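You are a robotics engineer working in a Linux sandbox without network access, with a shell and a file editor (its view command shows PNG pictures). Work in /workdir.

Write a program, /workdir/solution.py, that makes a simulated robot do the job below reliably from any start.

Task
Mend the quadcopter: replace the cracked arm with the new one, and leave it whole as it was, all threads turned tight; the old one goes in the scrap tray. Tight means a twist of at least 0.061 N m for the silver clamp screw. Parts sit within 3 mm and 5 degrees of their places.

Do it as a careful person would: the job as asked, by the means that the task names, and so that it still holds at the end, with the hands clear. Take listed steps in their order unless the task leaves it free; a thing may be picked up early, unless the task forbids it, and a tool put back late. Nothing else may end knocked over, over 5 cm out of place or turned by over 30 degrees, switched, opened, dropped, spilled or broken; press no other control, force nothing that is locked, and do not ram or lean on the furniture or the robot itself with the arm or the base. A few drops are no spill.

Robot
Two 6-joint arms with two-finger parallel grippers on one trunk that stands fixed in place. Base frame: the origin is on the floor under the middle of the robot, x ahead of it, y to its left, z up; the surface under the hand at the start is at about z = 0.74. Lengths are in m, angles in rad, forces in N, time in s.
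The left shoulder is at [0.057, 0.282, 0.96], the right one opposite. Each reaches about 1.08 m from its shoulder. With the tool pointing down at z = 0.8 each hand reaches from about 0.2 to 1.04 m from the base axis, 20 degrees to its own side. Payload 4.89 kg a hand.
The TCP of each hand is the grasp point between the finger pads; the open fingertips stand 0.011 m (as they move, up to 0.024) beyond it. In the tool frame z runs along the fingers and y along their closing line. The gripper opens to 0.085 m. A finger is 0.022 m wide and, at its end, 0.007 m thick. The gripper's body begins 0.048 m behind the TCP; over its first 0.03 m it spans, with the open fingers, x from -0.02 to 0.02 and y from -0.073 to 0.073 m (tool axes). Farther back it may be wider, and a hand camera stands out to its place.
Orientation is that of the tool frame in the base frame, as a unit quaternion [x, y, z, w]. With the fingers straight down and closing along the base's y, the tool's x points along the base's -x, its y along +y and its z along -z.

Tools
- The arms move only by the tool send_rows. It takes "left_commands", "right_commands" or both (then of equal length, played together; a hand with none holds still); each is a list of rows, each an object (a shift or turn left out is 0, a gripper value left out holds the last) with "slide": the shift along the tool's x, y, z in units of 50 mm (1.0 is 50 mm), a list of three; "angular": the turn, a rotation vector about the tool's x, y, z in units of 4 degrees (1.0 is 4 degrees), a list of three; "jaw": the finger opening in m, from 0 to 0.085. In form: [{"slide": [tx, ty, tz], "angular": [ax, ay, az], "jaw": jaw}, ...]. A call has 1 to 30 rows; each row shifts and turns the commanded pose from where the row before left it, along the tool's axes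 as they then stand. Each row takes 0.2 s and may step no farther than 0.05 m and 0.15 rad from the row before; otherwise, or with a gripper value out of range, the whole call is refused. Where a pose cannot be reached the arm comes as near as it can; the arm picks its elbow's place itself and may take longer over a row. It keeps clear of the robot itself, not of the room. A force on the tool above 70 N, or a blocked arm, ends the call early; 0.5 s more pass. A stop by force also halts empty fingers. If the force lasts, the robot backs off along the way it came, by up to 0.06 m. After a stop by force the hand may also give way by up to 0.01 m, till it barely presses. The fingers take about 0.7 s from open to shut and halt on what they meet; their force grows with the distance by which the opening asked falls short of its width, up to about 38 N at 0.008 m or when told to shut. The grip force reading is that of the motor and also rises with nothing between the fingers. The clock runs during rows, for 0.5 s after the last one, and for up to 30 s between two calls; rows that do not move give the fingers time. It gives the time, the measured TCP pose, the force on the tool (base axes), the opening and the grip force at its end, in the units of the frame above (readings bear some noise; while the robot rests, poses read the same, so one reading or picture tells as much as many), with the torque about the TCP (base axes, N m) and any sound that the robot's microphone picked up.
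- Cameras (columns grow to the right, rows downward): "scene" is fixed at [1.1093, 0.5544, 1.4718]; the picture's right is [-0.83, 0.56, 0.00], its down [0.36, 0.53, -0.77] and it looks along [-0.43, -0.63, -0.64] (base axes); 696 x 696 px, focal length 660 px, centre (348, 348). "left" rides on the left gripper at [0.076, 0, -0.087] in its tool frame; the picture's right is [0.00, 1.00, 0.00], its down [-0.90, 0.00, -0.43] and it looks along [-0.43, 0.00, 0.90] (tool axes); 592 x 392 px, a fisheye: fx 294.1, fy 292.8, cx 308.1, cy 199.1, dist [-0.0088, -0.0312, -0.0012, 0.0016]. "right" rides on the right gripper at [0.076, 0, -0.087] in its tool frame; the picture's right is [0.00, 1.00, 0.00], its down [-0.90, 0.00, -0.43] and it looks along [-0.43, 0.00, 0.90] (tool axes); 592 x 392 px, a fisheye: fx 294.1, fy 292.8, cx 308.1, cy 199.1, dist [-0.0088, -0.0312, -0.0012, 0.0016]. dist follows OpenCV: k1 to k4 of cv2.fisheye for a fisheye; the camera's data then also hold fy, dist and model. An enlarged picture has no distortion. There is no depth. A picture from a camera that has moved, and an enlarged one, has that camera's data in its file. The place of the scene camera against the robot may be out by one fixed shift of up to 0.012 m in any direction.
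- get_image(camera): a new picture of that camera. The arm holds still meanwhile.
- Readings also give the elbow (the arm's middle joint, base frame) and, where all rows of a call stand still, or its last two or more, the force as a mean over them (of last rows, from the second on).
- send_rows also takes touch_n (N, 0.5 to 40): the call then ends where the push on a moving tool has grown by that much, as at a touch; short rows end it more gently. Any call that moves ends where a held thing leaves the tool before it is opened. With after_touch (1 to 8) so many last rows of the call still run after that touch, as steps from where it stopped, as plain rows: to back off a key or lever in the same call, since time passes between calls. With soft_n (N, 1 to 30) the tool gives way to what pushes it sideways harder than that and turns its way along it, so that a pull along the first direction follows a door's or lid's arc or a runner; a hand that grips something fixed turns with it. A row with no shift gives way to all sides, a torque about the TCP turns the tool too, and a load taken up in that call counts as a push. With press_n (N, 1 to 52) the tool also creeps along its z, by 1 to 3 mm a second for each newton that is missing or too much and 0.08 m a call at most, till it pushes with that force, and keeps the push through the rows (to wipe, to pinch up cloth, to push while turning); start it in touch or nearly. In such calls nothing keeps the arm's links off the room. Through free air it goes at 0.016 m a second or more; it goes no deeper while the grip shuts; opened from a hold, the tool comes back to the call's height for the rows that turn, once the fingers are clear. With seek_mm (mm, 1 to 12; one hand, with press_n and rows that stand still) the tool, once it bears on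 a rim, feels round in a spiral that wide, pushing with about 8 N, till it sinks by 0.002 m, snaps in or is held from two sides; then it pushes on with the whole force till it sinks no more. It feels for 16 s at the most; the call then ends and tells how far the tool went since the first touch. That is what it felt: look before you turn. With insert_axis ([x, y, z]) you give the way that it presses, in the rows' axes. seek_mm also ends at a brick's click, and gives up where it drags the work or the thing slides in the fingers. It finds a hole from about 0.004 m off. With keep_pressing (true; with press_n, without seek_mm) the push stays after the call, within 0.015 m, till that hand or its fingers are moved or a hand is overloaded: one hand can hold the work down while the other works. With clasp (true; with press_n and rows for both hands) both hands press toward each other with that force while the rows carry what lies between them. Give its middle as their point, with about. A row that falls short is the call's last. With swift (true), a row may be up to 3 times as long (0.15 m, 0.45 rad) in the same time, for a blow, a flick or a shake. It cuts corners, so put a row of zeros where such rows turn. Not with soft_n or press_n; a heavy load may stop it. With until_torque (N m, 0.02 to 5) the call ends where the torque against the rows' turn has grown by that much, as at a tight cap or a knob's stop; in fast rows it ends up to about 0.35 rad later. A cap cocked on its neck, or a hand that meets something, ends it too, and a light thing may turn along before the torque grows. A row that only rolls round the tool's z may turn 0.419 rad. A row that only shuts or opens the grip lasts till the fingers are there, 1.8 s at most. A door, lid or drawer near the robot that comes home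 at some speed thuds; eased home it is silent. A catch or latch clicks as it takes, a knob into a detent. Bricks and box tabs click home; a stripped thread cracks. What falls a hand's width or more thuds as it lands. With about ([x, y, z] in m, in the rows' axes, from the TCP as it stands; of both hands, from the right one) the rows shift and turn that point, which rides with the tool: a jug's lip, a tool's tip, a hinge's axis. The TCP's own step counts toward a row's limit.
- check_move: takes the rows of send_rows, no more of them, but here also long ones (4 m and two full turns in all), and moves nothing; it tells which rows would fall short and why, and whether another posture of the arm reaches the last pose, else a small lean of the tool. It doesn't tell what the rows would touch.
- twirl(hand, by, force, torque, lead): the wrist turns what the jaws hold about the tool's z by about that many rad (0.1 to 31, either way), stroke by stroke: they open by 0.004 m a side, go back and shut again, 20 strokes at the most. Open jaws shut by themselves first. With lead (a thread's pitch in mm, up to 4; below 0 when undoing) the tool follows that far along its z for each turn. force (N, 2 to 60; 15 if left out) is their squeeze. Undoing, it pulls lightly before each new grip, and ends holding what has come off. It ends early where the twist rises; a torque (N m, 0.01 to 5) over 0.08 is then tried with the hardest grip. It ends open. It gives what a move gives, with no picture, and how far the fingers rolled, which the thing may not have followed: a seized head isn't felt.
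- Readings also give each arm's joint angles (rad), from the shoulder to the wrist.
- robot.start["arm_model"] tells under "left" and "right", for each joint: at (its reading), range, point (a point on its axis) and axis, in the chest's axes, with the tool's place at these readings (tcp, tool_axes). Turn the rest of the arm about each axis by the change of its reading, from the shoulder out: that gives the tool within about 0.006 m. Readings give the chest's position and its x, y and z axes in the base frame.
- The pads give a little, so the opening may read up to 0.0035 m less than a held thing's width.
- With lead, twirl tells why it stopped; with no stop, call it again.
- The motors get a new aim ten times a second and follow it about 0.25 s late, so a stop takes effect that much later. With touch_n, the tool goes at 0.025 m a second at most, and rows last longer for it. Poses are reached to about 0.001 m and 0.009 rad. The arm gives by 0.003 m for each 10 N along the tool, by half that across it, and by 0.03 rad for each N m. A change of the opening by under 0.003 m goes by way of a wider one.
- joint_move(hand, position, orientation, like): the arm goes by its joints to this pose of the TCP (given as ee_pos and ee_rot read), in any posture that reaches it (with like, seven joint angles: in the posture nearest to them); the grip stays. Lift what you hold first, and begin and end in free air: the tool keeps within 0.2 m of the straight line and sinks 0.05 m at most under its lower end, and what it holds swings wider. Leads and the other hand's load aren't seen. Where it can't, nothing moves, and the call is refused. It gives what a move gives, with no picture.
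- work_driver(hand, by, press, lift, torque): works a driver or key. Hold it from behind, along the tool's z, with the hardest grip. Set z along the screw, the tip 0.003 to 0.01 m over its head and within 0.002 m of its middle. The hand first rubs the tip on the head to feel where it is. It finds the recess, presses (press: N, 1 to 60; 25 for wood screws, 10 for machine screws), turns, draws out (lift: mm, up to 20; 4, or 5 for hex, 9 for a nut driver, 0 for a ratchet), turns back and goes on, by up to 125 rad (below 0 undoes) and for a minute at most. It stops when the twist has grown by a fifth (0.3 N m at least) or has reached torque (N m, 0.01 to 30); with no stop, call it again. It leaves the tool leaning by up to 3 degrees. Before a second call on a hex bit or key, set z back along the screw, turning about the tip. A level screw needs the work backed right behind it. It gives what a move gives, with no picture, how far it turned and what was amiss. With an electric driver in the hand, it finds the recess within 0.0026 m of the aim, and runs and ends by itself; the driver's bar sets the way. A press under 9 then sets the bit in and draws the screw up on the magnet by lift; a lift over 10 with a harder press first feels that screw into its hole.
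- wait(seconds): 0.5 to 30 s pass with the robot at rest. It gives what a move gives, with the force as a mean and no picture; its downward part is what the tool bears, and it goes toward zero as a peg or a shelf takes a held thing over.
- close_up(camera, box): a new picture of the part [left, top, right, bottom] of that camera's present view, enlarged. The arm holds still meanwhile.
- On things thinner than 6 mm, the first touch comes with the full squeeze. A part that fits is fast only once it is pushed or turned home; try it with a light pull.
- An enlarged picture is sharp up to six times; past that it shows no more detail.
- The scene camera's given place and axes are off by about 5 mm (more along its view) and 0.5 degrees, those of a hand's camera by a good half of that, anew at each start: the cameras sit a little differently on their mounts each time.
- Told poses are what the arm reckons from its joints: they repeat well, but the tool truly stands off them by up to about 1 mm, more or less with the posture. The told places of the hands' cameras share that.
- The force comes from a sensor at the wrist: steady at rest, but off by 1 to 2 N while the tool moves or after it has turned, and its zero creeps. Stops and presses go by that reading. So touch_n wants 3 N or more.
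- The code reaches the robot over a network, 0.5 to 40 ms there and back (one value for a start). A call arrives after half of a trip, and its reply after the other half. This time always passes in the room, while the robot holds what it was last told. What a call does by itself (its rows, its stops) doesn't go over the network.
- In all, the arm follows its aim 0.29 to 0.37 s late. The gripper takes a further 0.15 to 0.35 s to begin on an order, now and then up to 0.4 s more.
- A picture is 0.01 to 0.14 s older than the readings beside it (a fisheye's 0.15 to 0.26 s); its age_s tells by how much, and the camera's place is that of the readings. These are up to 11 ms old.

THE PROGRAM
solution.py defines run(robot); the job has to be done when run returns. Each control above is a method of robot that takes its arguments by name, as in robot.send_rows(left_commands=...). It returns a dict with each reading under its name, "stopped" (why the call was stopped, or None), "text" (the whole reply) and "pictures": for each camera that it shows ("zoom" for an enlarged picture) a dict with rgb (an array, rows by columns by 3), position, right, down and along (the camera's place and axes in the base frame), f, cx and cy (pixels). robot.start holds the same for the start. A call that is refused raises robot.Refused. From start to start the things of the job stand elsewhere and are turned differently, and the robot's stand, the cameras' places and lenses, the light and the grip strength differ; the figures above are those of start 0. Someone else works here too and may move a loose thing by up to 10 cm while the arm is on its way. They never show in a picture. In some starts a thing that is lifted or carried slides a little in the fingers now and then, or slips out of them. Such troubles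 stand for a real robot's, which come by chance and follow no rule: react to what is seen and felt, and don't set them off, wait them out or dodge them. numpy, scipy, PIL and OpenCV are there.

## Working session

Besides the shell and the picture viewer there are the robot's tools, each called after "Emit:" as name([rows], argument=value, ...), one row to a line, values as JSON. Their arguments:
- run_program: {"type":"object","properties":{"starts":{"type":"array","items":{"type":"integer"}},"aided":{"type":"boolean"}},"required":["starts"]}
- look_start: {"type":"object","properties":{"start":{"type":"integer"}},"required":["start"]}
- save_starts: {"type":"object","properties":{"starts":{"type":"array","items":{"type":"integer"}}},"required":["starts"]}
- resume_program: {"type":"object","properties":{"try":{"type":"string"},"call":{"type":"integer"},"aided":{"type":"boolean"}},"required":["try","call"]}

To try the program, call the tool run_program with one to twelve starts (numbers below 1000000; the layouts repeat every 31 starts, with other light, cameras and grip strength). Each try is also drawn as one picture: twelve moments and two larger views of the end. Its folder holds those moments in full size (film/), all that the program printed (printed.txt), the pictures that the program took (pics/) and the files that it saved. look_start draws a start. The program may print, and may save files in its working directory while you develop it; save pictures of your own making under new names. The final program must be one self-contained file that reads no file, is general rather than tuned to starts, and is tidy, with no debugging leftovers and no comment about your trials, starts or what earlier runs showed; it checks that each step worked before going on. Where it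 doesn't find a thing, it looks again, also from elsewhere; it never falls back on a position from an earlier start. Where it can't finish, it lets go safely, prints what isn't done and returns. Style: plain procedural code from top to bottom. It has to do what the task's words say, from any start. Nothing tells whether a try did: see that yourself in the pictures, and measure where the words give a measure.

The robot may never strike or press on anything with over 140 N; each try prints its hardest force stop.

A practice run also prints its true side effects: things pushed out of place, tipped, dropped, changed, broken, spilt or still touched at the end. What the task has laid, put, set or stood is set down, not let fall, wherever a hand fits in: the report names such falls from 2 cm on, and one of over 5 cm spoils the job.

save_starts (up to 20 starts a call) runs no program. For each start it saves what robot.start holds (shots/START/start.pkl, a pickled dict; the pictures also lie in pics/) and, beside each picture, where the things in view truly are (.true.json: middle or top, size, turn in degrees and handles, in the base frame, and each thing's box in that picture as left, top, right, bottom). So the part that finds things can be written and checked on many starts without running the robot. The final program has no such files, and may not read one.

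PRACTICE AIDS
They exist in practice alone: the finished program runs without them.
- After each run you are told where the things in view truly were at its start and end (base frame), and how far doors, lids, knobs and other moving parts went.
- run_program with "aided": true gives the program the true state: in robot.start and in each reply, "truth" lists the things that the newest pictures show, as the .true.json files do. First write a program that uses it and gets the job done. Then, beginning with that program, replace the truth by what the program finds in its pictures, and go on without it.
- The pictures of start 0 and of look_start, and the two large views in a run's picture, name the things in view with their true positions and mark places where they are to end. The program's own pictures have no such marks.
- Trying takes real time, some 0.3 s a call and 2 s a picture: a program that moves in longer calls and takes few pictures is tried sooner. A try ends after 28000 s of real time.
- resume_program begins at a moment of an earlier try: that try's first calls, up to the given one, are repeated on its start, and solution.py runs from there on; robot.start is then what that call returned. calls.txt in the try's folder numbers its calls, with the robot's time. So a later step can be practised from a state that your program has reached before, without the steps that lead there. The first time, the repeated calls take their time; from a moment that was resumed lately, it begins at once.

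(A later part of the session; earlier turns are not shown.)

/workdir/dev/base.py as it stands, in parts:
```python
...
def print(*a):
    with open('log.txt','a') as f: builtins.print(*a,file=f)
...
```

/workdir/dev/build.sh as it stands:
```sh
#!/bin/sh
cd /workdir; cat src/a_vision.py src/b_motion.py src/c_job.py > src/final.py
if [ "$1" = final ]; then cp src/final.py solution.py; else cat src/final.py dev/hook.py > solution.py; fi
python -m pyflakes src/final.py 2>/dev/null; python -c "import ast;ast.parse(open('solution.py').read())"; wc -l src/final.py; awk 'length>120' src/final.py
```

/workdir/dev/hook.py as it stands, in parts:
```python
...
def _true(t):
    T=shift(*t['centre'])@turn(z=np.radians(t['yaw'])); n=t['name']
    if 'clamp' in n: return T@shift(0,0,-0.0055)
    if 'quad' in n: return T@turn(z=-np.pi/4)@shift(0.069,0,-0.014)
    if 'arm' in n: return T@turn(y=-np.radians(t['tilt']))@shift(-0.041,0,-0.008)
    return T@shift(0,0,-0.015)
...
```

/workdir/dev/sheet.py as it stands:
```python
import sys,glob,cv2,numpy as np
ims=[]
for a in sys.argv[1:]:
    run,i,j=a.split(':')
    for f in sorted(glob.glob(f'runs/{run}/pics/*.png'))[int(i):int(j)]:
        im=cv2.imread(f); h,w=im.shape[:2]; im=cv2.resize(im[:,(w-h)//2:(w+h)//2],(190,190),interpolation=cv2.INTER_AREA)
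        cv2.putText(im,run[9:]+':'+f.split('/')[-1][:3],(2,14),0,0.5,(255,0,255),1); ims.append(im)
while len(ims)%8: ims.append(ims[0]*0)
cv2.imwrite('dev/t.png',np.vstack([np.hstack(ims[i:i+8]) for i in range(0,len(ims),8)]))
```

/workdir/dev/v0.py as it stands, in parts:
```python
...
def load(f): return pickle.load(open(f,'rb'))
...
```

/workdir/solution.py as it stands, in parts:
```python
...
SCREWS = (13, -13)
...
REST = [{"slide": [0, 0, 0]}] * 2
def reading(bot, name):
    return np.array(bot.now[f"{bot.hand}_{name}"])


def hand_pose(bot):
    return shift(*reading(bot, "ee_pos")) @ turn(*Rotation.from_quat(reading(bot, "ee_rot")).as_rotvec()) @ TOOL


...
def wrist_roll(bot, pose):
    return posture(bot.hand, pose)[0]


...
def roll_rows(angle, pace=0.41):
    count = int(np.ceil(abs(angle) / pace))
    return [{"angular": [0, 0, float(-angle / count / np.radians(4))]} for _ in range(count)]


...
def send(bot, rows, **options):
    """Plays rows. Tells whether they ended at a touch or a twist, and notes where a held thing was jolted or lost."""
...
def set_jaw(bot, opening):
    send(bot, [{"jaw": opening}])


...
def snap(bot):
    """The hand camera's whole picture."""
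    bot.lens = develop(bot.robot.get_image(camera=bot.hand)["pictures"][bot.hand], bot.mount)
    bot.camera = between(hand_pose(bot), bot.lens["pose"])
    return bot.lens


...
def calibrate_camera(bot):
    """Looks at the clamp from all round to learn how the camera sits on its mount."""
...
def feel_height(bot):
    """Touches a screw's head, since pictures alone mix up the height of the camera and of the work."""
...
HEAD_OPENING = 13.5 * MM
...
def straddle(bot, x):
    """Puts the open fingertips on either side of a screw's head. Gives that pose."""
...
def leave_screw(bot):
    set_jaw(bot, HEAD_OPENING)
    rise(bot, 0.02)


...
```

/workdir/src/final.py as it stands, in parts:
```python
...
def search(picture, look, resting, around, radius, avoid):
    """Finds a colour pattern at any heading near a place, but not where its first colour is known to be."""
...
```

Emit:
run_program(starts=[2000,2001,2002,2003,2004,2005,2006,2007,2008,2009,2010,2011])

```text
start 2000: the program ran to its end; ended at 471 s after 214 calls; force stops 0; side effects: none; picture: runs/035_start2000/film.png
truly, at the start (base frame, m): new arm middle [0.608, -0.085, 0.761], turned -60.0 degrees; red arm clamp middle [0.824, 0.054, 0.769], turned 180.0 degrees; silver clamp screw middle [0.837, 0.054, 0.766], turned -135.0 degrees; silver clamp screw middle [0.811, 0.054, 0.766], turned -135.0 degrees; cracked arm middle [0.783, 0.054, 0.772], turned 180.0 degrees; scrap tray top [0.762, -0.191, 0.744], turned -148.0 degrees; scrap tray middle [0.762, -0.191, 0.755], turned -148.0 degrees; long-range quadcopter middle [0.893, 0.054, 0.778], turned -135.0 degrees; yellow hex driver middle [1.045, 0.192, 0.815], turned -135.0 degrees
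truly, at the end (base frame, m): new arm middle [0.784, 0.055, 0.772], turned -180.0 degrees; red arm clamp middle [0.824, 0.055, 0.769], turned -180.0 degrees; silver clamp screw middle [0.837, 0.055, 0.766], turned 6.0 degrees; silver clamp screw middle [0.811, 0.056, 0.766], turned -14.0 degrees; cracked arm middle [0.759, -0.191, 0.765], turned 32.0 degrees; scrap tray top [0.762, -0.191, 0.744], turned -148.0 degrees; long-range quadcopter middle [0.893, 0.054, 0.778], turned -136.0 degrees; yellow hex driver middle [1.045, 0.192, 0.815], turned -135.0 degrees; scrap tray middle [0.762, -0.191, 0.755], turned -148.0 degrees; leaflet middle [1.034, -0.181, 0.873], turned -136.0 degrees
The new arm is fitted, both screws are tight and the cracked arm lies in the tray.

start 2001: the program ran to its end; ended at 539 s after 252 calls; force stops 0; side effects: none; picture: runs/035_start2001/film.png
truly, at the start (base frame, m): new arm middle [0.698, -0.036, 0.761], turned -27.0 degrees; red arm clamp middle [0.895, 0.125, 0.769], turned 180.0 degrees; silver clamp screw middle [0.908, 0.125, 0.766], turned -135.0 degrees; silver clamp screw middle [0.882, 0.125, 0.766], turned -135.0 degrees; cracked arm middle [0.854, 0.125, 0.772], turned 180.0 degrees; scrap tray top [0.844, -0.123, 0.744], turned -135.0 degrees; scrap tray middle [0.844, -0.123, 0.755], turned -135.0 degrees
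truly, at the end (base frame, m): new arm middle [0.855, 0.125, 0.772], turned 180.0 degrees; red arm clamp middle [0.895, 0.125, 0.769], turned 180.0 degrees; silver clamp screw middle [0.908, 0.125, 0.766], turned 15.0 degrees; silver clamp screw middle [0.882, 0.125, 0.766], turned 14.0 degrees; cracked arm middle [0.853, -0.132, 0.756], turned 44.0 degrees; scrap tray top [0.844, -0.123, 0.744], turned -135.0 degrees; long-range quadcopter middle [0.964, 0.125, 0.778], turned -135.0 degrees; yellow hex driver middle [1.116, 0.263, 0.815], turned -135.0 degrees; scrap tray middle [0.844, -0.123, 0.755], turned -135.0 degrees; leaflet middle [1.11, -0.093, 0.873], turned -135.0 degrees
The new arm is fitted, both screws are tight and the cracked arm lies in the tray.

start 2002: the program ran to its end; ended at 462 s after 214 calls; force stops 0; side effects: none; picture: runs/035_start2002/film.png
truly, at the start (base frame, m): new arm middle [0.686, 0.053, 0.761], turned 121.0 degrees; red arm clamp middle [0.859, 0.09, 0.769], turned 180.0 degrees; silver clamp screw middle [0.872, 0.09, 0.766], turned -135.0 degrees; silver clamp screw middle [0.846, 0.09, 0.766], turned -135.0 degrees; cracked arm middle [0.818, 0.09, 0.772], turned 180.0 degrees; scrap tray top [0.796, -0.186, 0.744], turned -112.0 degrees; scrap tray middle [0.796, -0.186, 0.755], turned -112.0 degrees
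truly, at the end (base frame, m): new arm middle [0.819, 0.091, 0.772], turned 179.0 degrees; red arm clamp middle [0.859, 0.09, 0.769], turned 180.0 degrees; silver clamp screw middle [0.872, 0.09, 0.766], turned 47.0 degrees; silver clamp screw middle [0.846, 0.091, 0.766], turned 29.0 degrees; cracked arm middle [0.798, -0.183, 0.765], turned -114.0 degrees; scrap tray top [0.796, -0.186, 0.744], turned -112.0 degrees; long-range quadcopter middle [0.928, 0.089, 0.778], turned -136.0 degrees; yellow hex driver middle [1.081, 0.227, 0.815], turned -135.0 degrees; scrap tray middle [0.796, -0.186, 0.755], turned -112.0 degrees; leaflet middle [1.16, -0.057, 0.873], turned -137.0 degrees
The new arm is fitted, both screws are tight and the cracked arm lies in the tray.

start 2003: the program ran to its end; ended at 464 s after 213 calls; force stops 0; side effects: none; picture: runs/035_start2003/film.png
truly, at the start (base frame, m): new arm middle [0.619, -0.074, 0.761], turned 16.0 degrees; red arm clamp middle [0.824, -0.016, 0.769], turned 180.0 degrees; silver clamp screw middle [0.837, -0.016, 0.766], turned -135.0 degrees; silver clamp screw middle [0.811, -0.016, 0.766], turned -135.0 degrees; cracked arm middle [0.783, -0.016, 0.772], turned 180.0 degrees; scrap tray top [0.748, -0.249, 0.744], turned -145.0 degrees; scrap tray middle [0.748, -0.249, 0.755], turned -145.0 degrees; leaflet middle [1.048, -0.239, 0.873], turned -134.0 degrees
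truly, at the end (base frame, m): new arm middle [0.783, -0.017, 0.772], turned 180.0 degrees; red arm clamp middle [0.824, -0.017, 0.769], turned 180.0 degrees; silver clamp screw middle [0.837, -0.017, 0.766], turned 3.0 degrees; silver clamp screw middle [0.811, -0.017, 0.766], turned 14.0 degrees; cracked arm middle [0.749, -0.25, 0.765], turned 36.0 degrees; scrap tray top [0.748, -0.249, 0.744], turned -145.0 degrees; long-range quadcopter middle [0.893, -0.017, 0.778], turned -135.0 degrees; yellow hex driver middle [1.045, 0.121, 0.815], turned -135.0 degrees; scrap tray middle [0.748, -0.249, 0.755], turned -145.0 degrees; leaflet middle [1.048, -0.239, 0.873], turned -134.0 degrees
The new arm is fitted, both screws are tight and the cracked arm lies in the tray.

start 2004: the program ran to its end; ended at 467 s after 215 calls; force stops 0; side effects: none; picture: runs/035_start2004/film.png
truly, at the start (base frame, m): new arm middle [0.664, -0.105, 0.761], turned 96.0 degrees; red arm clamp middle [0.859, 0.019, 0.769], turned 180.0 degrees; silver clamp screw middle [0.872, 0.019, 0.766], turned -135.0 degrees; silver clamp screw middle [0.846, 0.019, 0.766], turned -135.0 degrees; cracked arm middle [0.818, 0.019, 0.772], turned 180.0 degrees; scrap tray top [0.789, -0.219, 0.744], turned -135.0 degrees; scrap tray middle [0.789, -0.219, 0.755], turned -135.0 degrees
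truly, at the end (base frame, m): new arm middle [0.818, 0.02, 0.772], turned 179.0 degrees; red arm clamp middle [0.859, 0.019, 0.769], turned 179.0 degrees; silver clamp screw middle [0.872, 0.019, 0.766], turned 3.0 degrees; silver clamp screw middle [0.846, 0.019, 0.766], turned 1.0 degrees; cracked arm middle [0.784, -0.222, 0.765], turned 47.0 degrees; scrap tray top [0.789, -0.219, 0.744], turned -135.0 degrees; long-range quadcopter middle [0.928, 0.019, 0.778], turned -136.0 degrees; yellow hex driver middle [1.08, 0.157, 0.815], turned -135.0 degrees; scrap tray middle [0.789, -0.219, 0.755], turned -135.0 degrees; leaflet middle [1.075, -0.2, 0.873], turned -134.0 degrees
The new arm is fitted, both screws are tight and the cracked arm lies in the tray.

start 2005: the program ran to its end; ended at 472 s after 210 calls; force stops 0; side effects: none; picture: runs/035_start2005/film.png
truly, at the start (base frame, m): new arm middle [0.687, -0.065, 0.761], turned 78.0 degrees; red arm clamp middle [0.859, 0.09, 0.769], turned 180.0 degrees; cracked arm middle [0.818, 0.09, 0.772], turned 180.0 degrees; scrap tray top [0.778, -0.162, 0.744], turned -145.0 degrees; scrap tray middle [0.778, -0.162, 0.755], turned -145.0 degrees
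truly, at the end (base frame, m): new arm middle [0.819, 0.092, 0.772], turned 178.0 degrees; red arm clamp middle [0.86, 0.091, 0.769], turned 178.0 degrees; silver clamp screw middle [0.872, 0.09, 0.766], turned 9.0 degrees; silver clamp screw middle [0.846, 0.091, 0.766], turned -15.0 degrees; cracked arm middle [0.775, -0.162, 0.765], turned 36.0 degrees; scrap tray top [0.778, -0.162, 0.744], turned -145.0 degrees; long-range quadcopter middle [0.928, 0.09, 0.778], turned -136.0 degrees; yellow hex driver middle [1.081, 0.227, 0.815], turned -135.0 degrees; scrap tray middle [0.778, -0.162, 0.755], turned -145.0 degrees; leaflet middle [1.131, -0.097, 0.873], turned -137.0 degrees
The new arm is fitted, both screws are tight and the cracked arm lies in the tray.

start 2006: the program ran to its end; ended at 470 s after 209 calls; force stops 0; side effects: none; picture: runs/035_start2006/film.png
truly, at the start (base frame, m): new arm middle [0.583, -0.125, 0.761], turned 95.0 degrees; red arm clamp middle [0.644, 0.071, 0.769], turned -135.0 degrees; silver clamp screw middle [0.653, 0.08, 0.766], turned -90.0 degrees; silver clamp screw middle [0.635, 0.062, 0.766], turned -90.0 degrees; cracked arm middle [0.615, 0.042, 0.772], turned -135.0 degrees; scrap tray top [0.758, -0.134, 0.744], turned -101.0 degrees; yellow hex driver middle [0.703, 0.325, 0.815], turned -90.0 degrees; long-range quadcopter middle [0.693, 0.12, 0.778], turned -90.0 degrees; white cell collar middle [0.673, 0.595, 0.744], turned -87.0 degrees; contact board middle [0.738, 0.595, 0.749], turned 88.0 degrees; scrap tray middle [0.758, -0.134, 0.755], turned -101.0 degrees
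truly, at the end (base frame, m): new arm middle [0.614, 0.044, 0.772], turned -136.0 degrees; red arm clamp middle [0.643, 0.072, 0.769], turned -136.0 degrees; silver clamp screw middle [0.653, 0.081, 0.766], turned 72.0 degrees; silver clamp screw middle [0.634, 0.063, 0.766], turned 84.0 degrees; cracked arm middle [0.758, -0.131, 0.765], turned -101.0 degrees; scrap tray top [0.758, -0.134, 0.744], turned -101.0 degrees; long-range quadcopter middle [0.693, 0.12, 0.778], turned -91.0 degrees; yellow hex driver middle [0.703, 0.325, 0.815], turned -90.0 degrees; scrap tray middle [0.758, -0.134, 0.755], turned -101.0 degrees; leaflet middle [0.958, 0.11, 0.873], turned -88.0 degrees
The new arm is fitted, both screws are tight and the cracked arm lies in the tray.

start 2007: the program ran to its end; ended at 462 s after 213 calls; force stops 0; side effects: none; picture: runs/035_start2007/film.png
truly, at the start (base frame, m): new arm middle [0.635, -0.044, 0.761], turned -82.0 degrees; red arm clamp middle [0.859, 0.09, 0.769], turned 180.0 degrees; silver clamp screw middle [0.872, 0.09, 0.766], turned -135.0 degrees; silver clamp screw middle [0.846, 0.09, 0.766], turned -135.0 degrees; cracked arm middle [0.818, 0.09, 0.772], turned 180.0 degrees; scrap tray top [0.774, -0.173, 0.744], turned -120.0 degrees; scrap tray middle [0.774, -0.173, 0.755], turned -120.0 degrees
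truly, at the end (base frame, m): new arm middle [0.818, 0.089, 0.772], turned -179.0 degrees; red arm clamp middle [0.859, 0.09, 0.769], turned -179.0 degrees; silver clamp screw middle [0.872, 0.089, 0.766], turned 14.0 degrees; silver clamp screw middle [0.846, 0.089, 0.766], turned 8.0 degrees; cracked arm middle [0.777, -0.17, 0.765], turned -120.0 degrees; long-range quadcopter middle [0.928, 0.09, 0.778], turned -135.0 degrees; yellow hex driver middle [1.081, 0.227, 0.815], turned -135.0 degrees; scrap tray middle [0.774, -0.173, 0.755], turned -120.0 degrees; leaflet middle [1.109, -0.116, 0.873], turned -136.0 degrees
The new arm is fitted, both screws are tight and the cracked arm lies in the tray.

start 2008: the program ran to its end; ended at 464 s after 214 calls; force stops 0; side effects: none; picture: runs/035_start2008/film.png
truly, at the start (base frame, m): new arm middle [0.67, -0.133, 0.761], turned 43.0 degrees; red arm clamp middle [0.824, 0.054, 0.769], turned 180.0 degrees; silver clamp screw middle [0.837, 0.054, 0.766], turned -135.0 degrees; silver clamp screw middle [0.811, 0.054, 0.766], turned -135.0 degrees; cracked arm middle [0.783, 0.054, 0.772], turned 180.0 degrees; scrap tray top [0.765, -0.205, 0.744], turned -134.0 degrees; long-range quadcopter middle [0.893, 0.054, 0.778], turned -135.0 degrees; scrap tray middle [0.765, -0.205, 0.755], turned -134.0 degrees; yellow hex driver middle [1.045, 0.192, 0.815], turned -135.0 degrees
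truly, at the end (base frame, m): new arm middle [0.783, 0.056, 0.772], turned 179.0 degrees; red arm clamp middle [0.824, 0.055, 0.769], turned 179.0 degrees; silver clamp screw middle [0.837, 0.055, 0.766], turned -7.0 degrees; silver clamp screw middle [0.811, 0.055, 0.766], turned -8.0 degrees; cracked arm middle [0.764, -0.206, 0.765], turned 46.0 degrees; scrap tray top [0.765, -0.205, 0.744], turned -134.0 degrees; long-range quadcopter middle [0.893, 0.054, 0.778], turned -136.0 degrees; yellow hex driver middle [1.045, 0.192, 0.815], turned -135.0 degrees; scrap tray middle [0.765, -0.205, 0.755], turned -134.0 degrees; leaflet middle [1.051, -0.171, 0.873], turned -137.0 degrees
The new arm is fitted, both screws are tight and the cracked arm lies in the tray.

start 2009: the program ran to its end; ended at 500 s after 243 calls; force stops 0; side effects: none; picture: runs/035_start2009/film.png
truly, at the start (base frame, m): new arm middle [0.621, -0.086, 0.766], turned 164.0 degrees; red arm clamp middle [0.789, 0.019, 0.769], turned 180.0 degrees; silver clamp screw middle [0.802, 0.019, 0.766], turned -135.0 degrees; silver clamp screw middle [0.776, 0.019, 0.766], turned -135.0 degrees; cracked arm middle [0.748, 0.019, 0.772], turned 180.0 degrees; scrap tray top [0.694, -0.225, 0.744], turned -143.0 degrees; scrap tray middle [0.694, -0.225, 0.755], turned -143.0 degrees; leaflet middle [0.967, -0.269, 0.873], turned -135.0 degrees
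truly, at the end (base frame, m): new arm middle [0.748, 0.02, 0.772], turned 179.0 degrees; red arm clamp middle [0.789, 0.019, 0.769], turned 179.0 degrees; silver clamp screw middle [0.802, 0.019, 0.766], turned -11.0 degrees; silver clamp screw middle [0.776, 0.019, 0.766], turned 36.0 degrees; cracked arm middle [0.692, -0.226, 0.765], turned 37.0 degrees; scrap tray top [0.694, -0.225, 0.744], turned -143.0 degrees; long-range quadcopter middle [0.858, 0.019, 0.778], turned -135.0 degrees; yellow hex driver middle [1.01, 0.157, 0.815], turned -135.0 degrees; scrap tray middle [0.694, -0.225, 0.755], turned -143.0 degrees; leaflet middle [0.967, -0.269, 0.873], turned -135.0 degrees
The new arm is fitted, both screws are tight and the cracked arm lies in the tray.

start 2010: the program ran to its end; ended at 469 s after 214 calls; force stops 0; side effects: none; picture: runs/035_start2010/film.png
truly, at the start (base frame, m): new arm middle [0.78, 0.005, 0.766], turned -63.0 degrees; red arm clamp middle [0.895, 0.125, 0.769], turned 180.0 degrees; silver clamp screw middle [0.882, 0.125, 0.766], turned -135.0 degrees; cracked arm middle [0.854, 0.125, 0.772], turned 180.0 degrees; scrap tray top [0.844, -0.123, 0.744], turned -135.0 degrees; scrap tray middle [0.844, -0.123, 0.755], turned -135.0 degrees
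truly, at the end (base frame, m): new arm middle [0.854, 0.125, 0.772], turned 180.0 degrees; red arm clamp middle [0.895, 0.125, 0.769], turned 180.0 degrees; silver clamp screw middle [0.908, 0.125, 0.766], turned 7.0 degrees; silver clamp screw middle [0.882, 0.125, 0.766], turned 20.0 degrees; cracked arm middle [0.843, -0.123, 0.765], turned 46.0 degrees; scrap tray top [0.844, -0.123, 0.744], turned -135.0 degrees; long-range quadcopter middle [0.964, 0.125, 0.778], turned -135.0 degrees; yellow hex driver middle [1.116, 0.263, 0.815], turned -135.0 degrees; scrap tray middle [0.844, -0.123, 0.755], turned -135.0 degrees; leaflet middle [1.15, -0.059, 0.873], turned -133.0 degrees
The new arm is fitted, both screws are tight and the cracked arm lies in the tray.

start 2011: the program ran to its end; ended at 483 s after 217 calls; force stops 0; side effects: none; picture: runs/035_start2011/film.png
truly, at the start (base frame, m): new arm middle [0.736, -0.011, 0.766], turned -177.0 degrees; red arm clamp middle [0.895, 0.125, 0.769], turned 180.0 degrees; silver clamp screw middle [0.908, 0.125, 0.766], turned -135.0 degrees; silver clamp screw middle [0.882, 0.125, 0.766], turned -135.0 degrees; cracked arm middle [0.854, 0.125, 0.772], turned 180.0 degrees; scrap tray top [0.818, -0.162, 0.744], turned -135.0 degrees; scrap tray middle [0.818, -0.162, 0.755], turned -135.0 degrees
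truly, at the end (base frame, m): new arm middle [0.854, 0.127, 0.772], turned 179.0 degrees; red arm clamp middle [0.895, 0.126, 0.769], turned 179.0 degrees; silver clamp screw middle [0.908, 0.126, 0.766], turned 17.0 degrees; silver clamp screw middle [0.882, 0.126, 0.766], turned 13.0 degrees; cracked arm middle [0.816, -0.164, 0.765], turned 44.0 degrees; scrap tray top [0.818, -0.162, 0.744], turned -135.0 degrees; long-range quadcopter middle [0.964, 0.125, 0.778], turned -136.0 degrees; yellow hex driver middle [1.116, 0.263, 0.815], turned -135.0 degrees; leaflet middle [1.16, -0.043, 0.873], turned -134.0 degrees; scrap tray middle [0.818, -0.162, 0.755], turned -135.0 degrees
The new arm is fitted, both screws are tight and the cracked arm lies in the tray.
```

```bash
cd /workdir && cp solution.py dev/final_035.py && for d in runs/035_*; do echo $d $(ls $d/pics/*.png | wc -l) $(wc -l < $d/calls.txt); done; python dev/sheet.py 035_start2001:14:54 035_start2009:14:54; tail -3 runs/035_start2002/calls.txt
```

```text
runs/035_start2000 42 214
runs/035_start2001 61 252
runs/035_start2002 42 214
runs/035_start2003 42 213
runs/035_start2004 42 215
runs/035_start2005 42 210
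runs/035_start2006 42 209
runs/035_start2007 42 213
runs/035_start2008 42 214
runs/035_start2009 48 243
runs/035_start2010 42 214
runs/035_start2011 43 217
212 460.5 s send_rows
213 460.5 s close_up
214 462.4 s send_rows
```

View /workdir/dev/t.png

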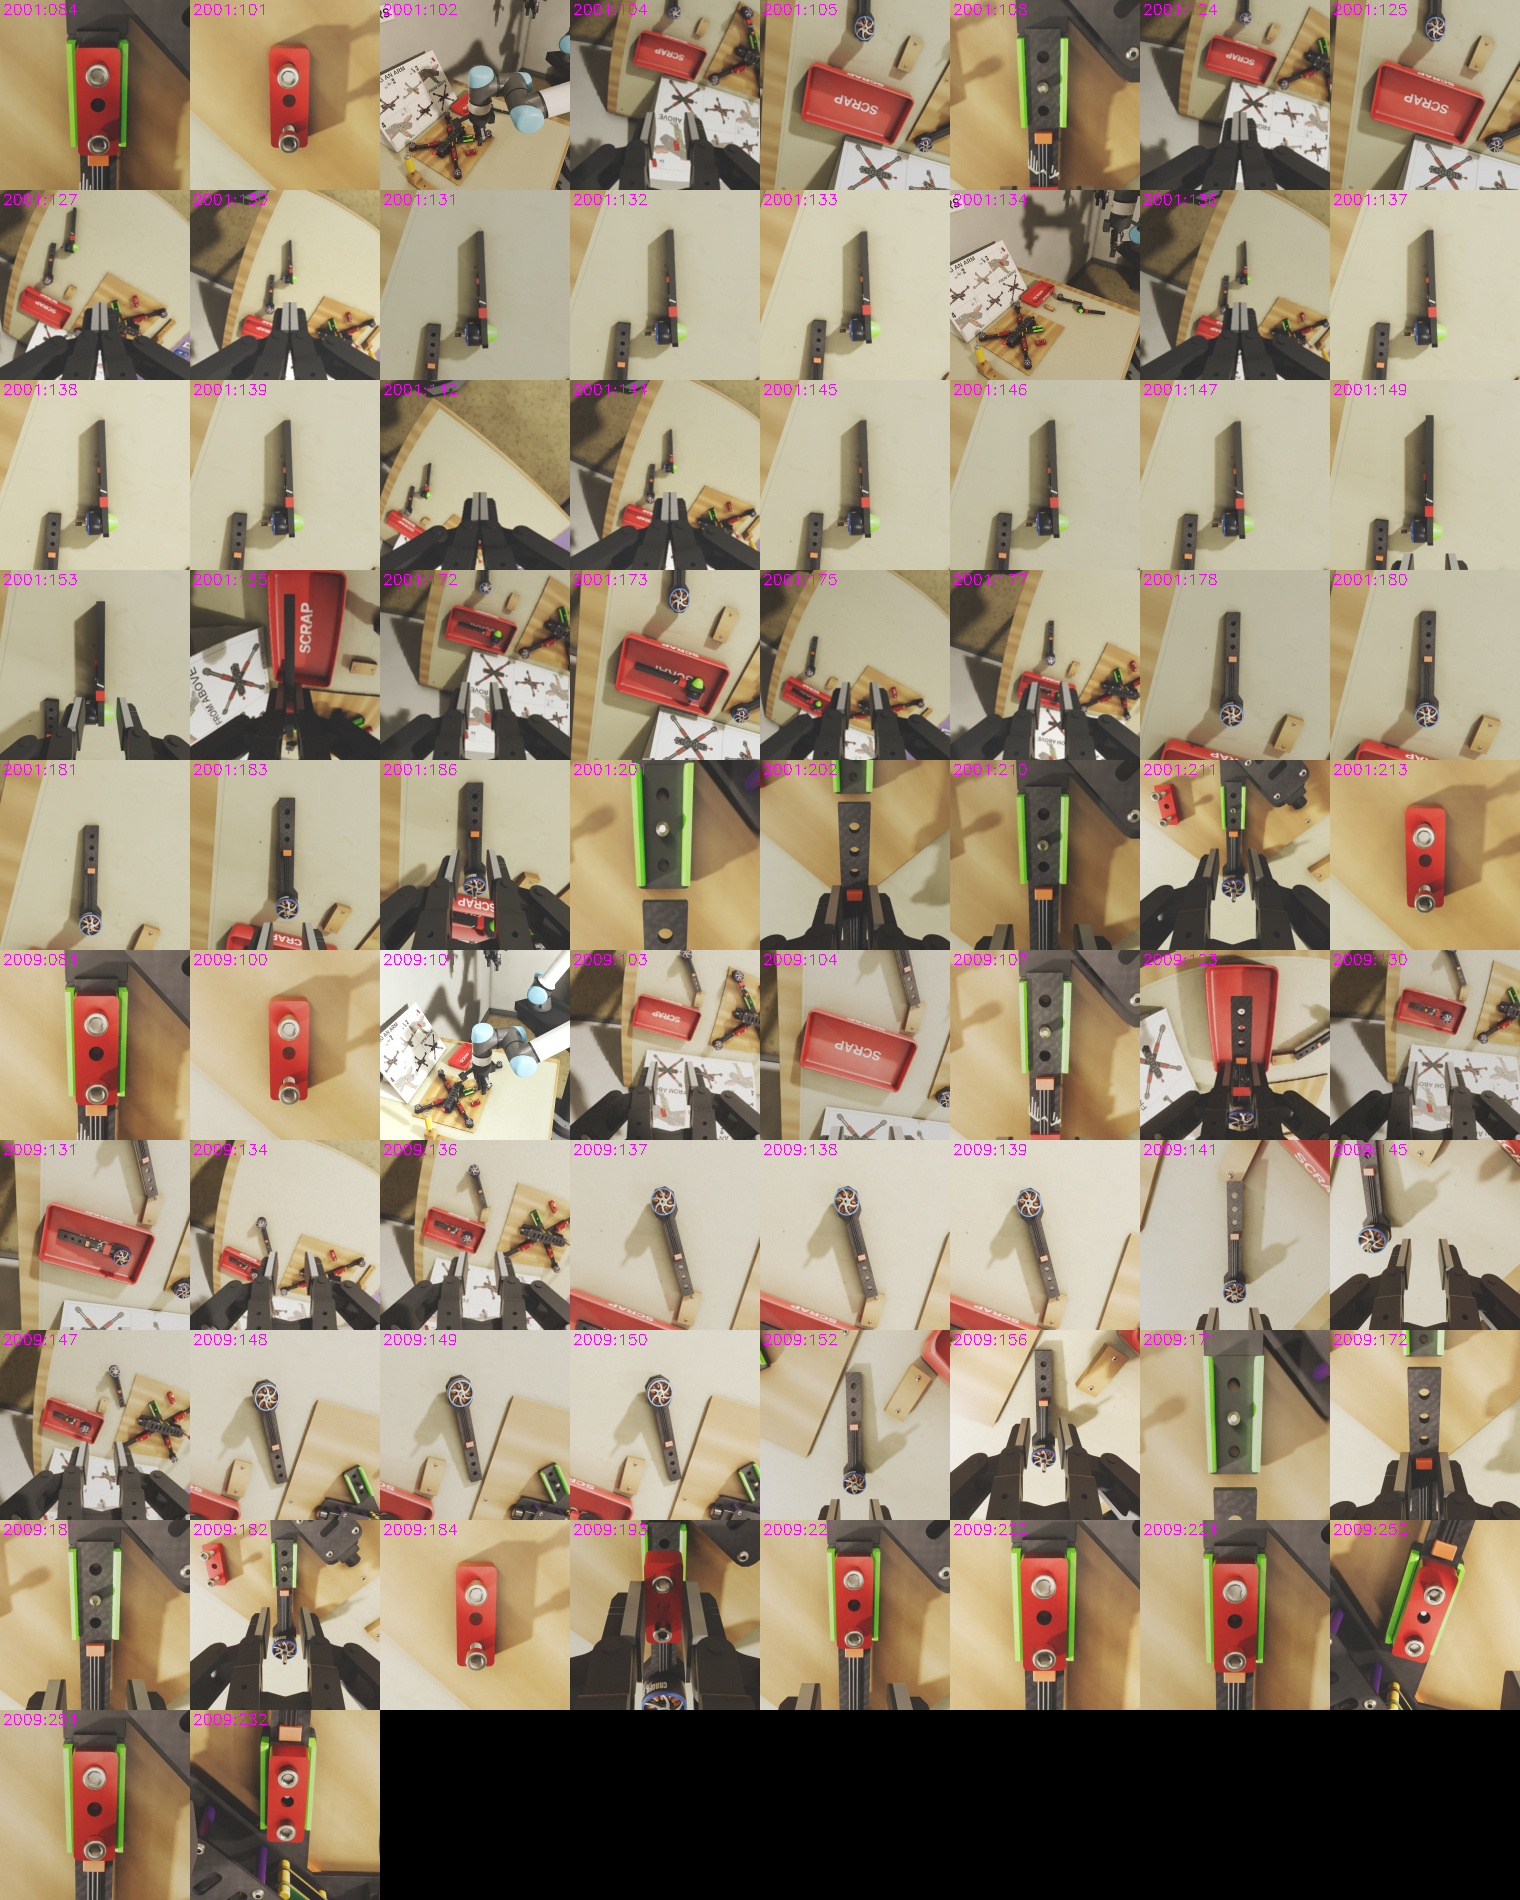

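View /workdir/runs/035_start2002/film.png

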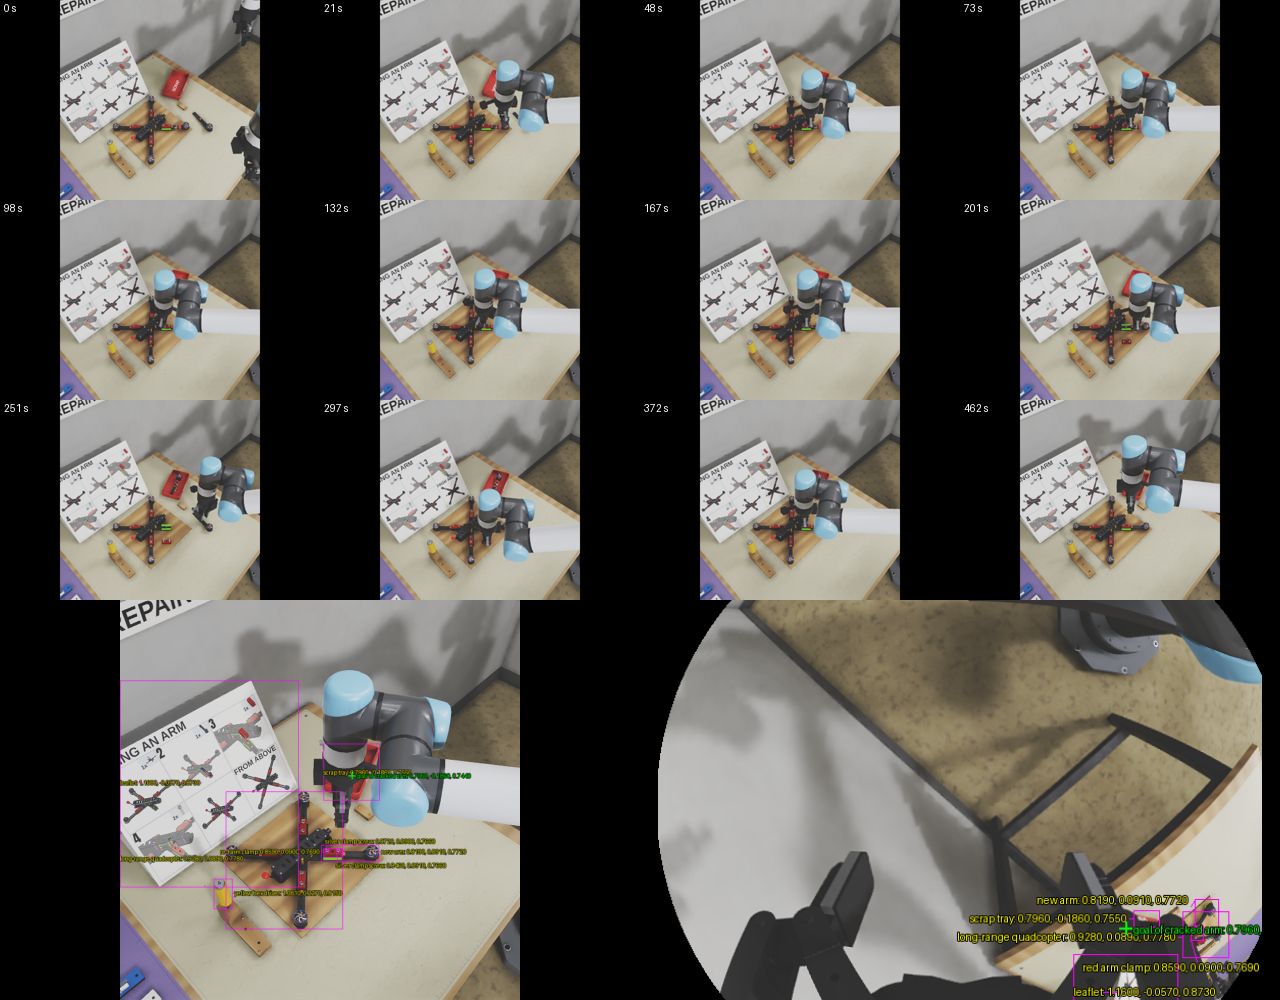

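```bash
cd /workdir && cat > dev/exp11.py <<'E'

def run(robot):
    bot = SimpleNamespace(robot=robot, now=robot.start, hand="left", mount=np.eye(4), table=0.74, seat=None, near=None, filled_tray=None, jolts=0)
    yaws=lambda:[t['yaw'] for t in robot.get_image(camera='left')['truth'] if 'screw' in t['name']]
    set_jaw(bot,0.06); snap(bot)
    bot.seat=_true([t for t in robot.get_image(camera='left')['truth'] if t['name']=='red arm clamp'][0])
    calibrate_camera(bot); feel_height(bot)
    for x in SCREWS:
        head=straddle(bot,x)
        def sweep(jaw,sign):
            send(bot,[{'jaw':HEAD_OPENING}]+roll_rows(-wrist_roll(bot,hand_pose(bot)))+REST); send(bot,[{'jaw':jaw}]+2*REST); out=[]
            for k in range(9):
                T=[]
                for _ in range(3): send(bot,REST); T.append(reading(bot,'ft_torque')[2])
                out.append((np.mean(T),yaws() if jaw==0 else None))
                send(bot,roll_rows(sign*0.06,0.03))
            return out
        a=sweep(HEAD_OPENING,-1); b=sweep(0.0,-1)
        print('screw',x,'grip',reading(bot,'finger_force'),'in ',' '.join(f'{q[0]-p[0]:.3f}{q[1]}' for p,q in zip(a,b)))
        leave_screw(bot)
E
dev/build.sh; cat dev/exp11.py >> solution.py
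```

```text
1218 src/final.py
```

Emit:
resume_program(try="035_start2002", call=214, aided=true)

```text
start 2002: the program ran to its end; ended at 666 s after 202 calls; force stops 0; side effects: none; picture: runs/036_start2002/film.png
truly, at the start (base frame, m): new arm middle [0.686, 0.053, 0.761], turned 121.0 degrees; red arm clamp middle [0.859, 0.09, 0.769], turned 180.0 degrees; silver clamp screw middle [0.872, 0.09, 0.766], turned -135.0 degrees; silver clamp screw middle [0.846, 0.09, 0.766], turned -135.0 degrees; cracked arm middle [0.818, 0.09, 0.772], turned 180.0 degrees; scrap tray top [0.796, -0.186, 0.744], turned -112.0 degrees; scrap tray middle [0.796, -0.186, 0.755], turned -112.0 degrees
truly, at the end (base frame, m): new arm middle [0.818, 0.091, 0.772], turned 179.0 degrees; red arm clamp middle [0.859, 0.09, 0.769], turned -180.0 degrees; silver clamp screw middle [0.872, 0.09, 0.766], turned 48.0 degrees; silver clamp screw middle [0.846, 0.09, 0.766], turned 28.0 degrees; cracked arm middle [0.798, -0.183, 0.765], turned -114.0 degrees; scrap tray top [0.796, -0.186, 0.744], turned -112.0 degrees; long-range quadcopter middle [0.928, 0.089, 0.778], turned -135.0 degrees; yellow hex driver middle [1.081, 0.227, 0.815], turned -135.0 degrees; scrap tray middle [0.796, -0.186, 0.755], turned -112.0 degrees; leaflet middle [1.16, -0.057, 0.873], turned -137.0 degrees
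screw 13 grip 21.3 in  0.037[47.0, 29.0] 0.037[47.0, 29.0] 0.030[47.0, 28.0] 0.030[47.0, 28.0] 0.010[47.0, 28.0] 0.017[47.0, 28.0] 0.013[47.0, 28.0] 0.003[47.0, 28.0] -0.010[47.0, 28.0]
screw -13 grip 21.5 in  -0.003[47.0, 28.0] 0.000[47.0, 28.0] -0.023[47.0, 28.0] -0.030[47.0, 28.0] -0.017[47.0, 28.0] -0.023[48.0, 28.0] -0.020[48.0, 28.0] -0.013[49.0, 28.0] 0.003[49.0, 28.0]
```

```bash
cd /workdir && cp dev/final_035.py solution.py; grep -l "work_driver" runs/*/solution.py dev/*.py src_v1/* 2>/dev/null | head; echo --; grep -l "twirl" runs/*/solution.py dev/*.py | head -20; echo; grep -h OVER runs/*/printed.txt; echo; cat dev/exp1.py | head -60; ls runs | head -20; for r in runs/00[1-6]_*; do echo == $r; head -c 1200 $r/printed.txt; done | head -120
```

```text
--
runs/004_start10/solution.py
runs/005_start10/solution.py
runs/006_start10/solution.py
runs/007_start10/solution.py
runs/007_start3/solution.py
runs/007_start6/solution.py
runs/008_start0/solution.py
runs/008_start1/solution.py
runs/008_start11/solution.py
runs/008_start12/solution.py
runs/008_start13/solution.py
runs/008_start17/solution.py
runs/008_start2/solution.py
runs/008_start22/solution.py
runs/008_start26/solution.py
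runs/008_start4/solution.py
runs/008_start5/solution.py
runs/008_start9/solution.py
runs/009_start1/solution.py
runs/009_start17/solution.py

OVER [14.0, 24.0] [14.0, 17.0] [14.0, 16.0] 
OVER [-5.0, -11.0] [-5.0, -21.0] [-5.0, -21.0] 
OVER [8.0, 3.0] [8.0, -4.0] [8.0, -6.0] 
OVER [13.0, 9.0] [13.0, 2.0] [13.0, 2.0] 
OVER [2.0, 1.0] [2.0, -7.0] [2.0, -9.0] 
OVER [12.0, -2.0] [12.0, -10.0] [11.0, -12.0] 
OVER [18.0, 20.0] [18.0, 14.0] [18.0, 13.0] 
OVER [11.0, 22.0] [11.0, 15.0] [12.0, 14.0] 
OVER [35.0, 6.0] [35.0, -1.0] [35.0, -2.0] 
OVER [6.0, 0.0] [6.0, -9.0] [6.0, -10.0] 
OVER [12.0, 10.0] [12.0, 4.0] [12.0, 4.0] 
OVER [-4.0, -29.0] [-4.0, -35.0] [-4.0, -36.0] 


def _exp(robot):
    bot = SimpleNamespace(robot=robot, now=robot.start, hand="left", mount=np.eye(4), table=0.74, avoid=())
    rng=np.random.default_rng(int(abs(robot.start['left_ee_pos'][0])*1e5))
    find_cracked_arm(bot)
    def _ft(tag):
        R=bot.seat[:3,:3]; _log('   FT',tag,_f(R.T@reading(bot,'ft_force')),_f(R.T@reading(bot,'ft_torque'),2))
    def _lift(tag,by):
        _ft(tag+' open'); set_jaw(bot,0.0); send(bot,2*REST); _ft(tag+' shut'); s=hand_pose(bot)
        send(bot, line_rows(s, raised(s, by), 2 * MM) + 3 * REST); _ft(tag+' up'); zoom(bot,bot.seat,RAILS,0.02)
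        move(bot,s,step=2*MM); _ft(tag+' down')
    look_at_clamp(bot); straddle(bot,13); _lift('head',4*MM); leave_screw(bot)
    look_at_clamp(bot); g=bot.seat@CLAMP_GRIP; arrive(bot,raised(g,0.03),jaw=PART_OPENING); lower(bot,g); _lift('clamp',8*MM); release(bot)
    look_at_clamp(bot); g=bot.seat@shift(45*MM,0,ARM_GRIP_HEIGHT); arrive(bot,raised(g,0.03),jaw=PART_OPENING); lower(bot,g); _lift('arm',8*MM); release(bot)
    move(bot,raised(bot.seat,0.06),jaw=0.06); send(bot,REST); zoom(bot,bot.seat,RAILS,0.01)
    near=None
    for k in range(4):
        arm=find_arm(bot,'new arm',NEW_LOOK,near); held=pick_arm(bot,arm)
        if held is None: continue
        spot=rolled_to(bot,shift(0.42,0.2,bot.table+rng.uniform(0.07,0.12)),rng.uniform(-2,2))
        travel(bot,spot); move(bot,spot@turn(x=rng.uniform(-0.25,0.25)*(k+1),y=rng.uniform(0,0.6)))
        set_jaw(bot,0.04); move(bot,raised(spot,0.05))
        p=survey(bot,spot[:3,3]); t=[t for t in p['truth'] if t['name']=='new arm'][0]; _log('   REST',t); near=shift(*t['centre'])
        if t['tilt']>20:
            T=near@turn(z=np.radians(t['yaw'])); survey(bot,near[:3,3]); zoom(bot,T@shift(-0.041),ARM,0.035)
            for dx,dz in ((0.04,0.1),(0.1,0.08),(0.005,0.06)):
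                travel_near(bot,reachable(bot,T@shift(dx,0,dz)),jaw=0.024); zoom(bot,T@shift(-0.041),ARM)
            return
def run(robot):
    _exp(_Robot(robot))
003_start10
004_start10
005_start10
006_start10
007_start10
007_start3
007_start6
008_start0
008_start1
008_start11
008_start12
008_start13
008_start17
008_start2
008_start22
008_start26
008_start4
008_start5
008_start9
009_start1
== runs/003_start10
1.99 times; it has an f, cx and cy of its own
{'position': array([0.2589, 0.0139, 2.0289]), 'right': array([ 0.0706, -0.9975,  0.    ]), 'down': array([-0.9455, -0.0669, -0.3187]), 'along': array([ 0.3179,  0.0225, -0.9478]), 'f': 1901.3, 'cx': 433.5, 'cy': 692.0, 'age_s': 0.1, 'rgb': (696, 696, 3)} ['stopped', 'text', '1.99 times; it has an f, cx and cy of its own', 'truth', 'pictures']
{'position': array([0.2589, 0.0139, 2.0289]), 'right': array([ 0.0706, -0.9975,  0.    ]), 'down': array([-0.9455, -0.0669, -0.3187]), 'along': array([ 0.3179,  0.0225, -0.9478]), 'f': 5545.5, 'cx': 394.4, 'cy': 104.4, 'age_s': 0.073, 'rgb': (696, 696, 3)}
move left [0.624 0.051 0.865] err mm [-0.7 -0.4  0. ] deg [0.26 0.02 0.08] F [0.6, -0.2, 2.8] w 0.0851 t 2.4
clock: 2.4
left_ee_pos: [0.6233, 0.0506, 0.865]
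left_ee_rot: [0.382, 0.924, 0.002, -0.001]
left_ft_force: [0.6, -0.2, 2.8]
left_ft_torque: [-0.01, 0.08, 0.0]
left_width: 0.0851
left_finger_force: 0.0
left_joint angles: [0.38, 0.572, 0.0, 1.564, 2.133, 1.574, -0.401]
left_elbow: [0.2709, 0.328, 1.3168]
right_ee_pos: [0.6818, -0.2493, 1.0405]
right_ee_rot: [0.0, 1.0, 0.0, -0.001]
right_ft_force: [0.0, -0.2, 0.0]
right_ft_torque: [0.02, 0.0, == runs/004_start10
move left [0.635 0.062 0.84 ] err mm [ 0.1 -0.6 -0.1] deg [-0.11 -0.04  0.03] F [1.0, 2.2, -3.2] w 0.0 t 2.4
a t 2.4 p [0.6351, 0.0614, 0.8399] q [-0.383, 0.924, -0.001, 0.0] F [1.0, 2.2, -3.2] T [-0.3, 0.15, 0.01] w 0.0 g 32.8 j6 1.143 | stopped: None ["left joints allow a turn about the tool's z of: [4.189, -1.92]"]
still t 3.5 p [0.6352, 0.0618, 0.84] q [-0.383, 0.924, -0.001, 0.0] F [0.3, 1.8, -2.8] T [-0.24, 0.06, 0.0] w 0.0 g 33.3 j6 1.141 | stopped: None ["left joints allow a turn about the tool's z of: [4.189, -1.92]"]
still t 4.6 p [0.6352, 0.0618, 0.84] q [-0.383, 0.924, -0.001, 0.0] F [0.3, 1.9, -2.7] T [-0.26, 0.05, 0.01] w 0.0 g 33.1 j6 1.141 | stopped: None ["left joints allow a turn about the tool's z of: [4.189, -1.92]"]
still t 5.6 p [0.6352, 0.0618, 0.84] q [-0.383, 0.924, -0.001, 0.0] F [0.1, 1.4, -2.4] T [-0.19, 0.02, 0.01] w 0.0 g 32.7 j6 1.141 | stopped: None ["left joints allow a turn about the tool's z of: [4.189, -1.92]"]
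wait t 7.1 p [0.6352, 0.0618, 0.84] q [-0.383, 0.924, -0.001, 0.0] F [-0.2, 1.6, -2.3] T [-0.22, -0.01, 0.0] w 0.0 g 32.8 j6 1.141 | stopped: None []
move left [0.635 0.062 0.815] err mm [ 0.  -0.1  0.3] deg [-0.11 -0.04  0.03] F [0.9, 1.0== runs/005_start10
move [0.635 0.062 0.83 ] err [-0.1 -0.5 -0. ] deg [0. 0. 0.] t 2.6 p [0.6349, 0.0615, 0.83] F [0.6, 1.6, -2.8] T [-0.22, 0.09, 0.01] w 0.016 g 0.0 j6 1.143 []
move [0.635 0.062 0.8  ] err [ 0.  -0.3 -0.2] deg [-0.1 -0.1  0. ] t 4.7 p [0.635, 0.0617, 0.7998] F [0.5, 1.2, -3.0] T [-0.16, 0.08, 0.01] w 0.016 g 0.1 j6 1.143 []
still t 5.8 p [0.6349, 0.0617, 0.7998] F [-0.1, 1.2, -2.6] T [-0.16, -0.01, 0.01] w 0.016 g 0.0 j6 1.143 []
   TRUTH [('new arm', [0.65, -0.105, 0.766], 71.0, 0), ('red arm c', [0.644, 0.071, 0.769], -135.0, 0), ('silver cl', [0.653, 0.08, 0.766], -90.0, 0), ('silver cl', [0.635, 0.062, 0.766], -90.0, 0), ('cracked a', [0.615, 0.042, 0.772], -135.0, 0), ('long-rang', [0.693, 0.12, 0.778], -90.0, 0)]
still t 7.6 p [0.635, 0.0617, 0.7998] F [0.7, 1.2, -2.9] T [-0.16, 0.06, 0.03] w 0.0081 g 40.5 j6 1.143 []
   TRUTH [('new arm', [0.65, -0.105, 0.766], 71.0, 0), ('red arm c', [0.644, 0.071, 0.769], -135.0, 0), ('silver cl', [0.653, 0.081, 0.766], -90.0, 0), ('silver cl', [0.635, 0.062, 0.766], -90.0, 0), ('cracked a', [0.615, 0.042, 0.772], -135.0, 0), ('long-rang', [0.693, 0.12, 0.778], -90.0, 0)]
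twirl t 42.9 p [0.6347, 0.0624, 0.8013] F [0.7, 1.0, -4.0] T [-0.14, == runs/006_start10
still t 170.9 p [0.6341, 0.0622, 0.8092] F [0.1, 2.8, -8.2] T [-0.35, 0.04, 0.01] w 0.0073 g 40.8 j6 2.707 []
move [0.6341 0.0622 0.8063] err [ 0.   0.  -0.5] deg [0. 0. 0.] t 172.0 p [0.6341, 0.0622, 0.8058] F [0.3, 3.4, -8.7] T [-0.44, 0.07, 0.0] w 0.0073 g 41.0 j6 2.707 []
still t 173.7 p [0.6341, 0.0622, 0.8058] F [0.1, 3.6, -8.4] T [-0.46, 0.05, 0.0] w 0.016 g 0.0 j6 2.707 []
   TRUTH [('new arm', [0.65, -0.105, 0.766], 71.0, 0), ('red arm c', [0.644, 0.072, 0.769], -136.0, 0), ('silver cl', [0.653, 0.081, 0.766], -91.0, 0), ('silver cl', [0.634, 0.063, 0.77], 164.0, 0), ('cracked a', [0.614, 0.043, 0.772], -136.0, 0), ('long-rang', [0.693, 0.12, 0.778], -91.0, 0)]
move [0.6341 0.0622 0.8293] err [-0.2  0.2  0.5] deg [0. 0. 0.] t 174.6 p [0.6339, 0.0624, 0.8298] F [-0.7, 3.0, -8.4] T [-0.38, -0.07, -0.02] w 0.0165 g 0.1 j6 2.707 []
move [0.653 0.081 0.83 ] err [-0.2  0.2 -0.6] deg [ 0.2 -0.3  0. ] t 177.6 p [0.6528, 0.0812, 0.8294] F [0.4, 1.4, -3.8] T [-0.19, 0.07, -0.01] w 0.016 g 0.1 j6 1.093 []
   TRUTH [('new arm', [0.65, -0.105, 0.766], 71.0, 0), ('red arm c', [0.644, 0.072, 0.769], -136.0, 0), ('silver cl', [0.653, 0.081, 0.766], -91.0, 0), ('silver cl', [0.634, 0.063, 
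```

```bash
cd /workdir && python - <<'E'
import glob,re,pickle
out=[]
for f in sorted(glob.glob('runs/0[23]*/log.txt')):
    d=f[:-8]
    try:
        if 'both screws' not in open(d+'/printed.txt').read(): continue
    except: continue
    L=[l for l in open(f) if 'feels_tight/stroke' in l and 'until' in l]
    if not L: continue
    g=float(re.search(r' g (\S+)',L[-1])[1]); p=re.search(r'p \[([^\]]*)\]',L[-1])[1]
    out.append((g,d,p,len(L),sum(1 for _ in open(d+'/calls.txt'))))
for o in sorted(out)[:22]: print(o)
print(len(out),sorted(out)[-1])
import json
for f in sorted(glob.glob('shots/*/pics/*scene*.true.json')+glob.glob('shots/*/*scene*.true.json'))[:40]:
    t=json.load(open(f)); t=t if isinstance(t,list) else t.get('things',t)
    x=[a for a in t if 'driver' in a['name']]
    if x: print(f,x); break
E
```

```text
(19.7, 'runs/032_start105', '811.4 55.4 800.7', 4, 266)
(19.9, 'runs/034_start118', '775.4 16.9 800.4', 3, 300)
(20.0, 'runs/023_start71', '635.0 61.6 799.8', 2, 377)
(20.5, 'runs/032_start114', '846.5 90.8 800.4', 2, 272)
(21.3, 'runs/023_start66', '847.3 89.0 801.0', 4, 259)
(21.3, 'runs/024_start81', '811.9 -14.9 801.1', 3, 282)
(21.4, 'runs/031_start66', '846.5 89.5 800.5', 2, 309)
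(21.7, 'runs/020_start56', '774.9 20.5 800.2', 3, 291)
(21.9, 'runs/031_start97', '846.3 90.4 800.5', 3, 241)
(22.8, 'runs/030_start94', '846.2 88.5 799.8', 2, 244)
(23.1, 'runs/030_start85', '844.9 87.9 799.3', 2, 316)
(23.7, 'runs/020_start61', '846.7 90.9 801.6', 3, 335)
(24.0, 'runs/024_start82', '845.9 20.1 800.2', 2, 277)
(24.2, 'runs/034_start115', '634.8 63.2 800.0', 2, 278)
(24.7, 'runs/034_start126', '845.6 90.6 799.9', 4, 327)
(24.8, 'runs/024_start78', '810.6 53.5 799.5', 4, 348)
(25.4, 'runs/034_start122', '775.8 18.0 800.6', 3, 301)
(25.5, 'runs/034_start116', '846.6 87.8 800.7', 3, 296)
(25.6, 'runs/031_start96', '846.2 20.5 800.6', 3, 278)
(25.7, 'runs/031_start99', '882.8 127.1 800.1', 3, 327)
(26.2, 'runs/020_start62', '810.0 55.1 799.7', 2, 266)
(27.1, 'runs/031_start102', '634.8 63.8 799.9', 2, 235)
77 (44.5, 'runs/020_start60', '774.5 17.1 799.7', 2, 354)
shots/10/pics/000_scene.true.json [{'name': 'yellow hex driver', 'centre': [0.703, 0.325, 0.815], 'size': [0.026, 0.023, 0.143], 'yaw': -90.0, 'tilt': 0, 'foot_top_z': [0.744, 0.887], 'box': [131, 286, 161, 323]}]
```

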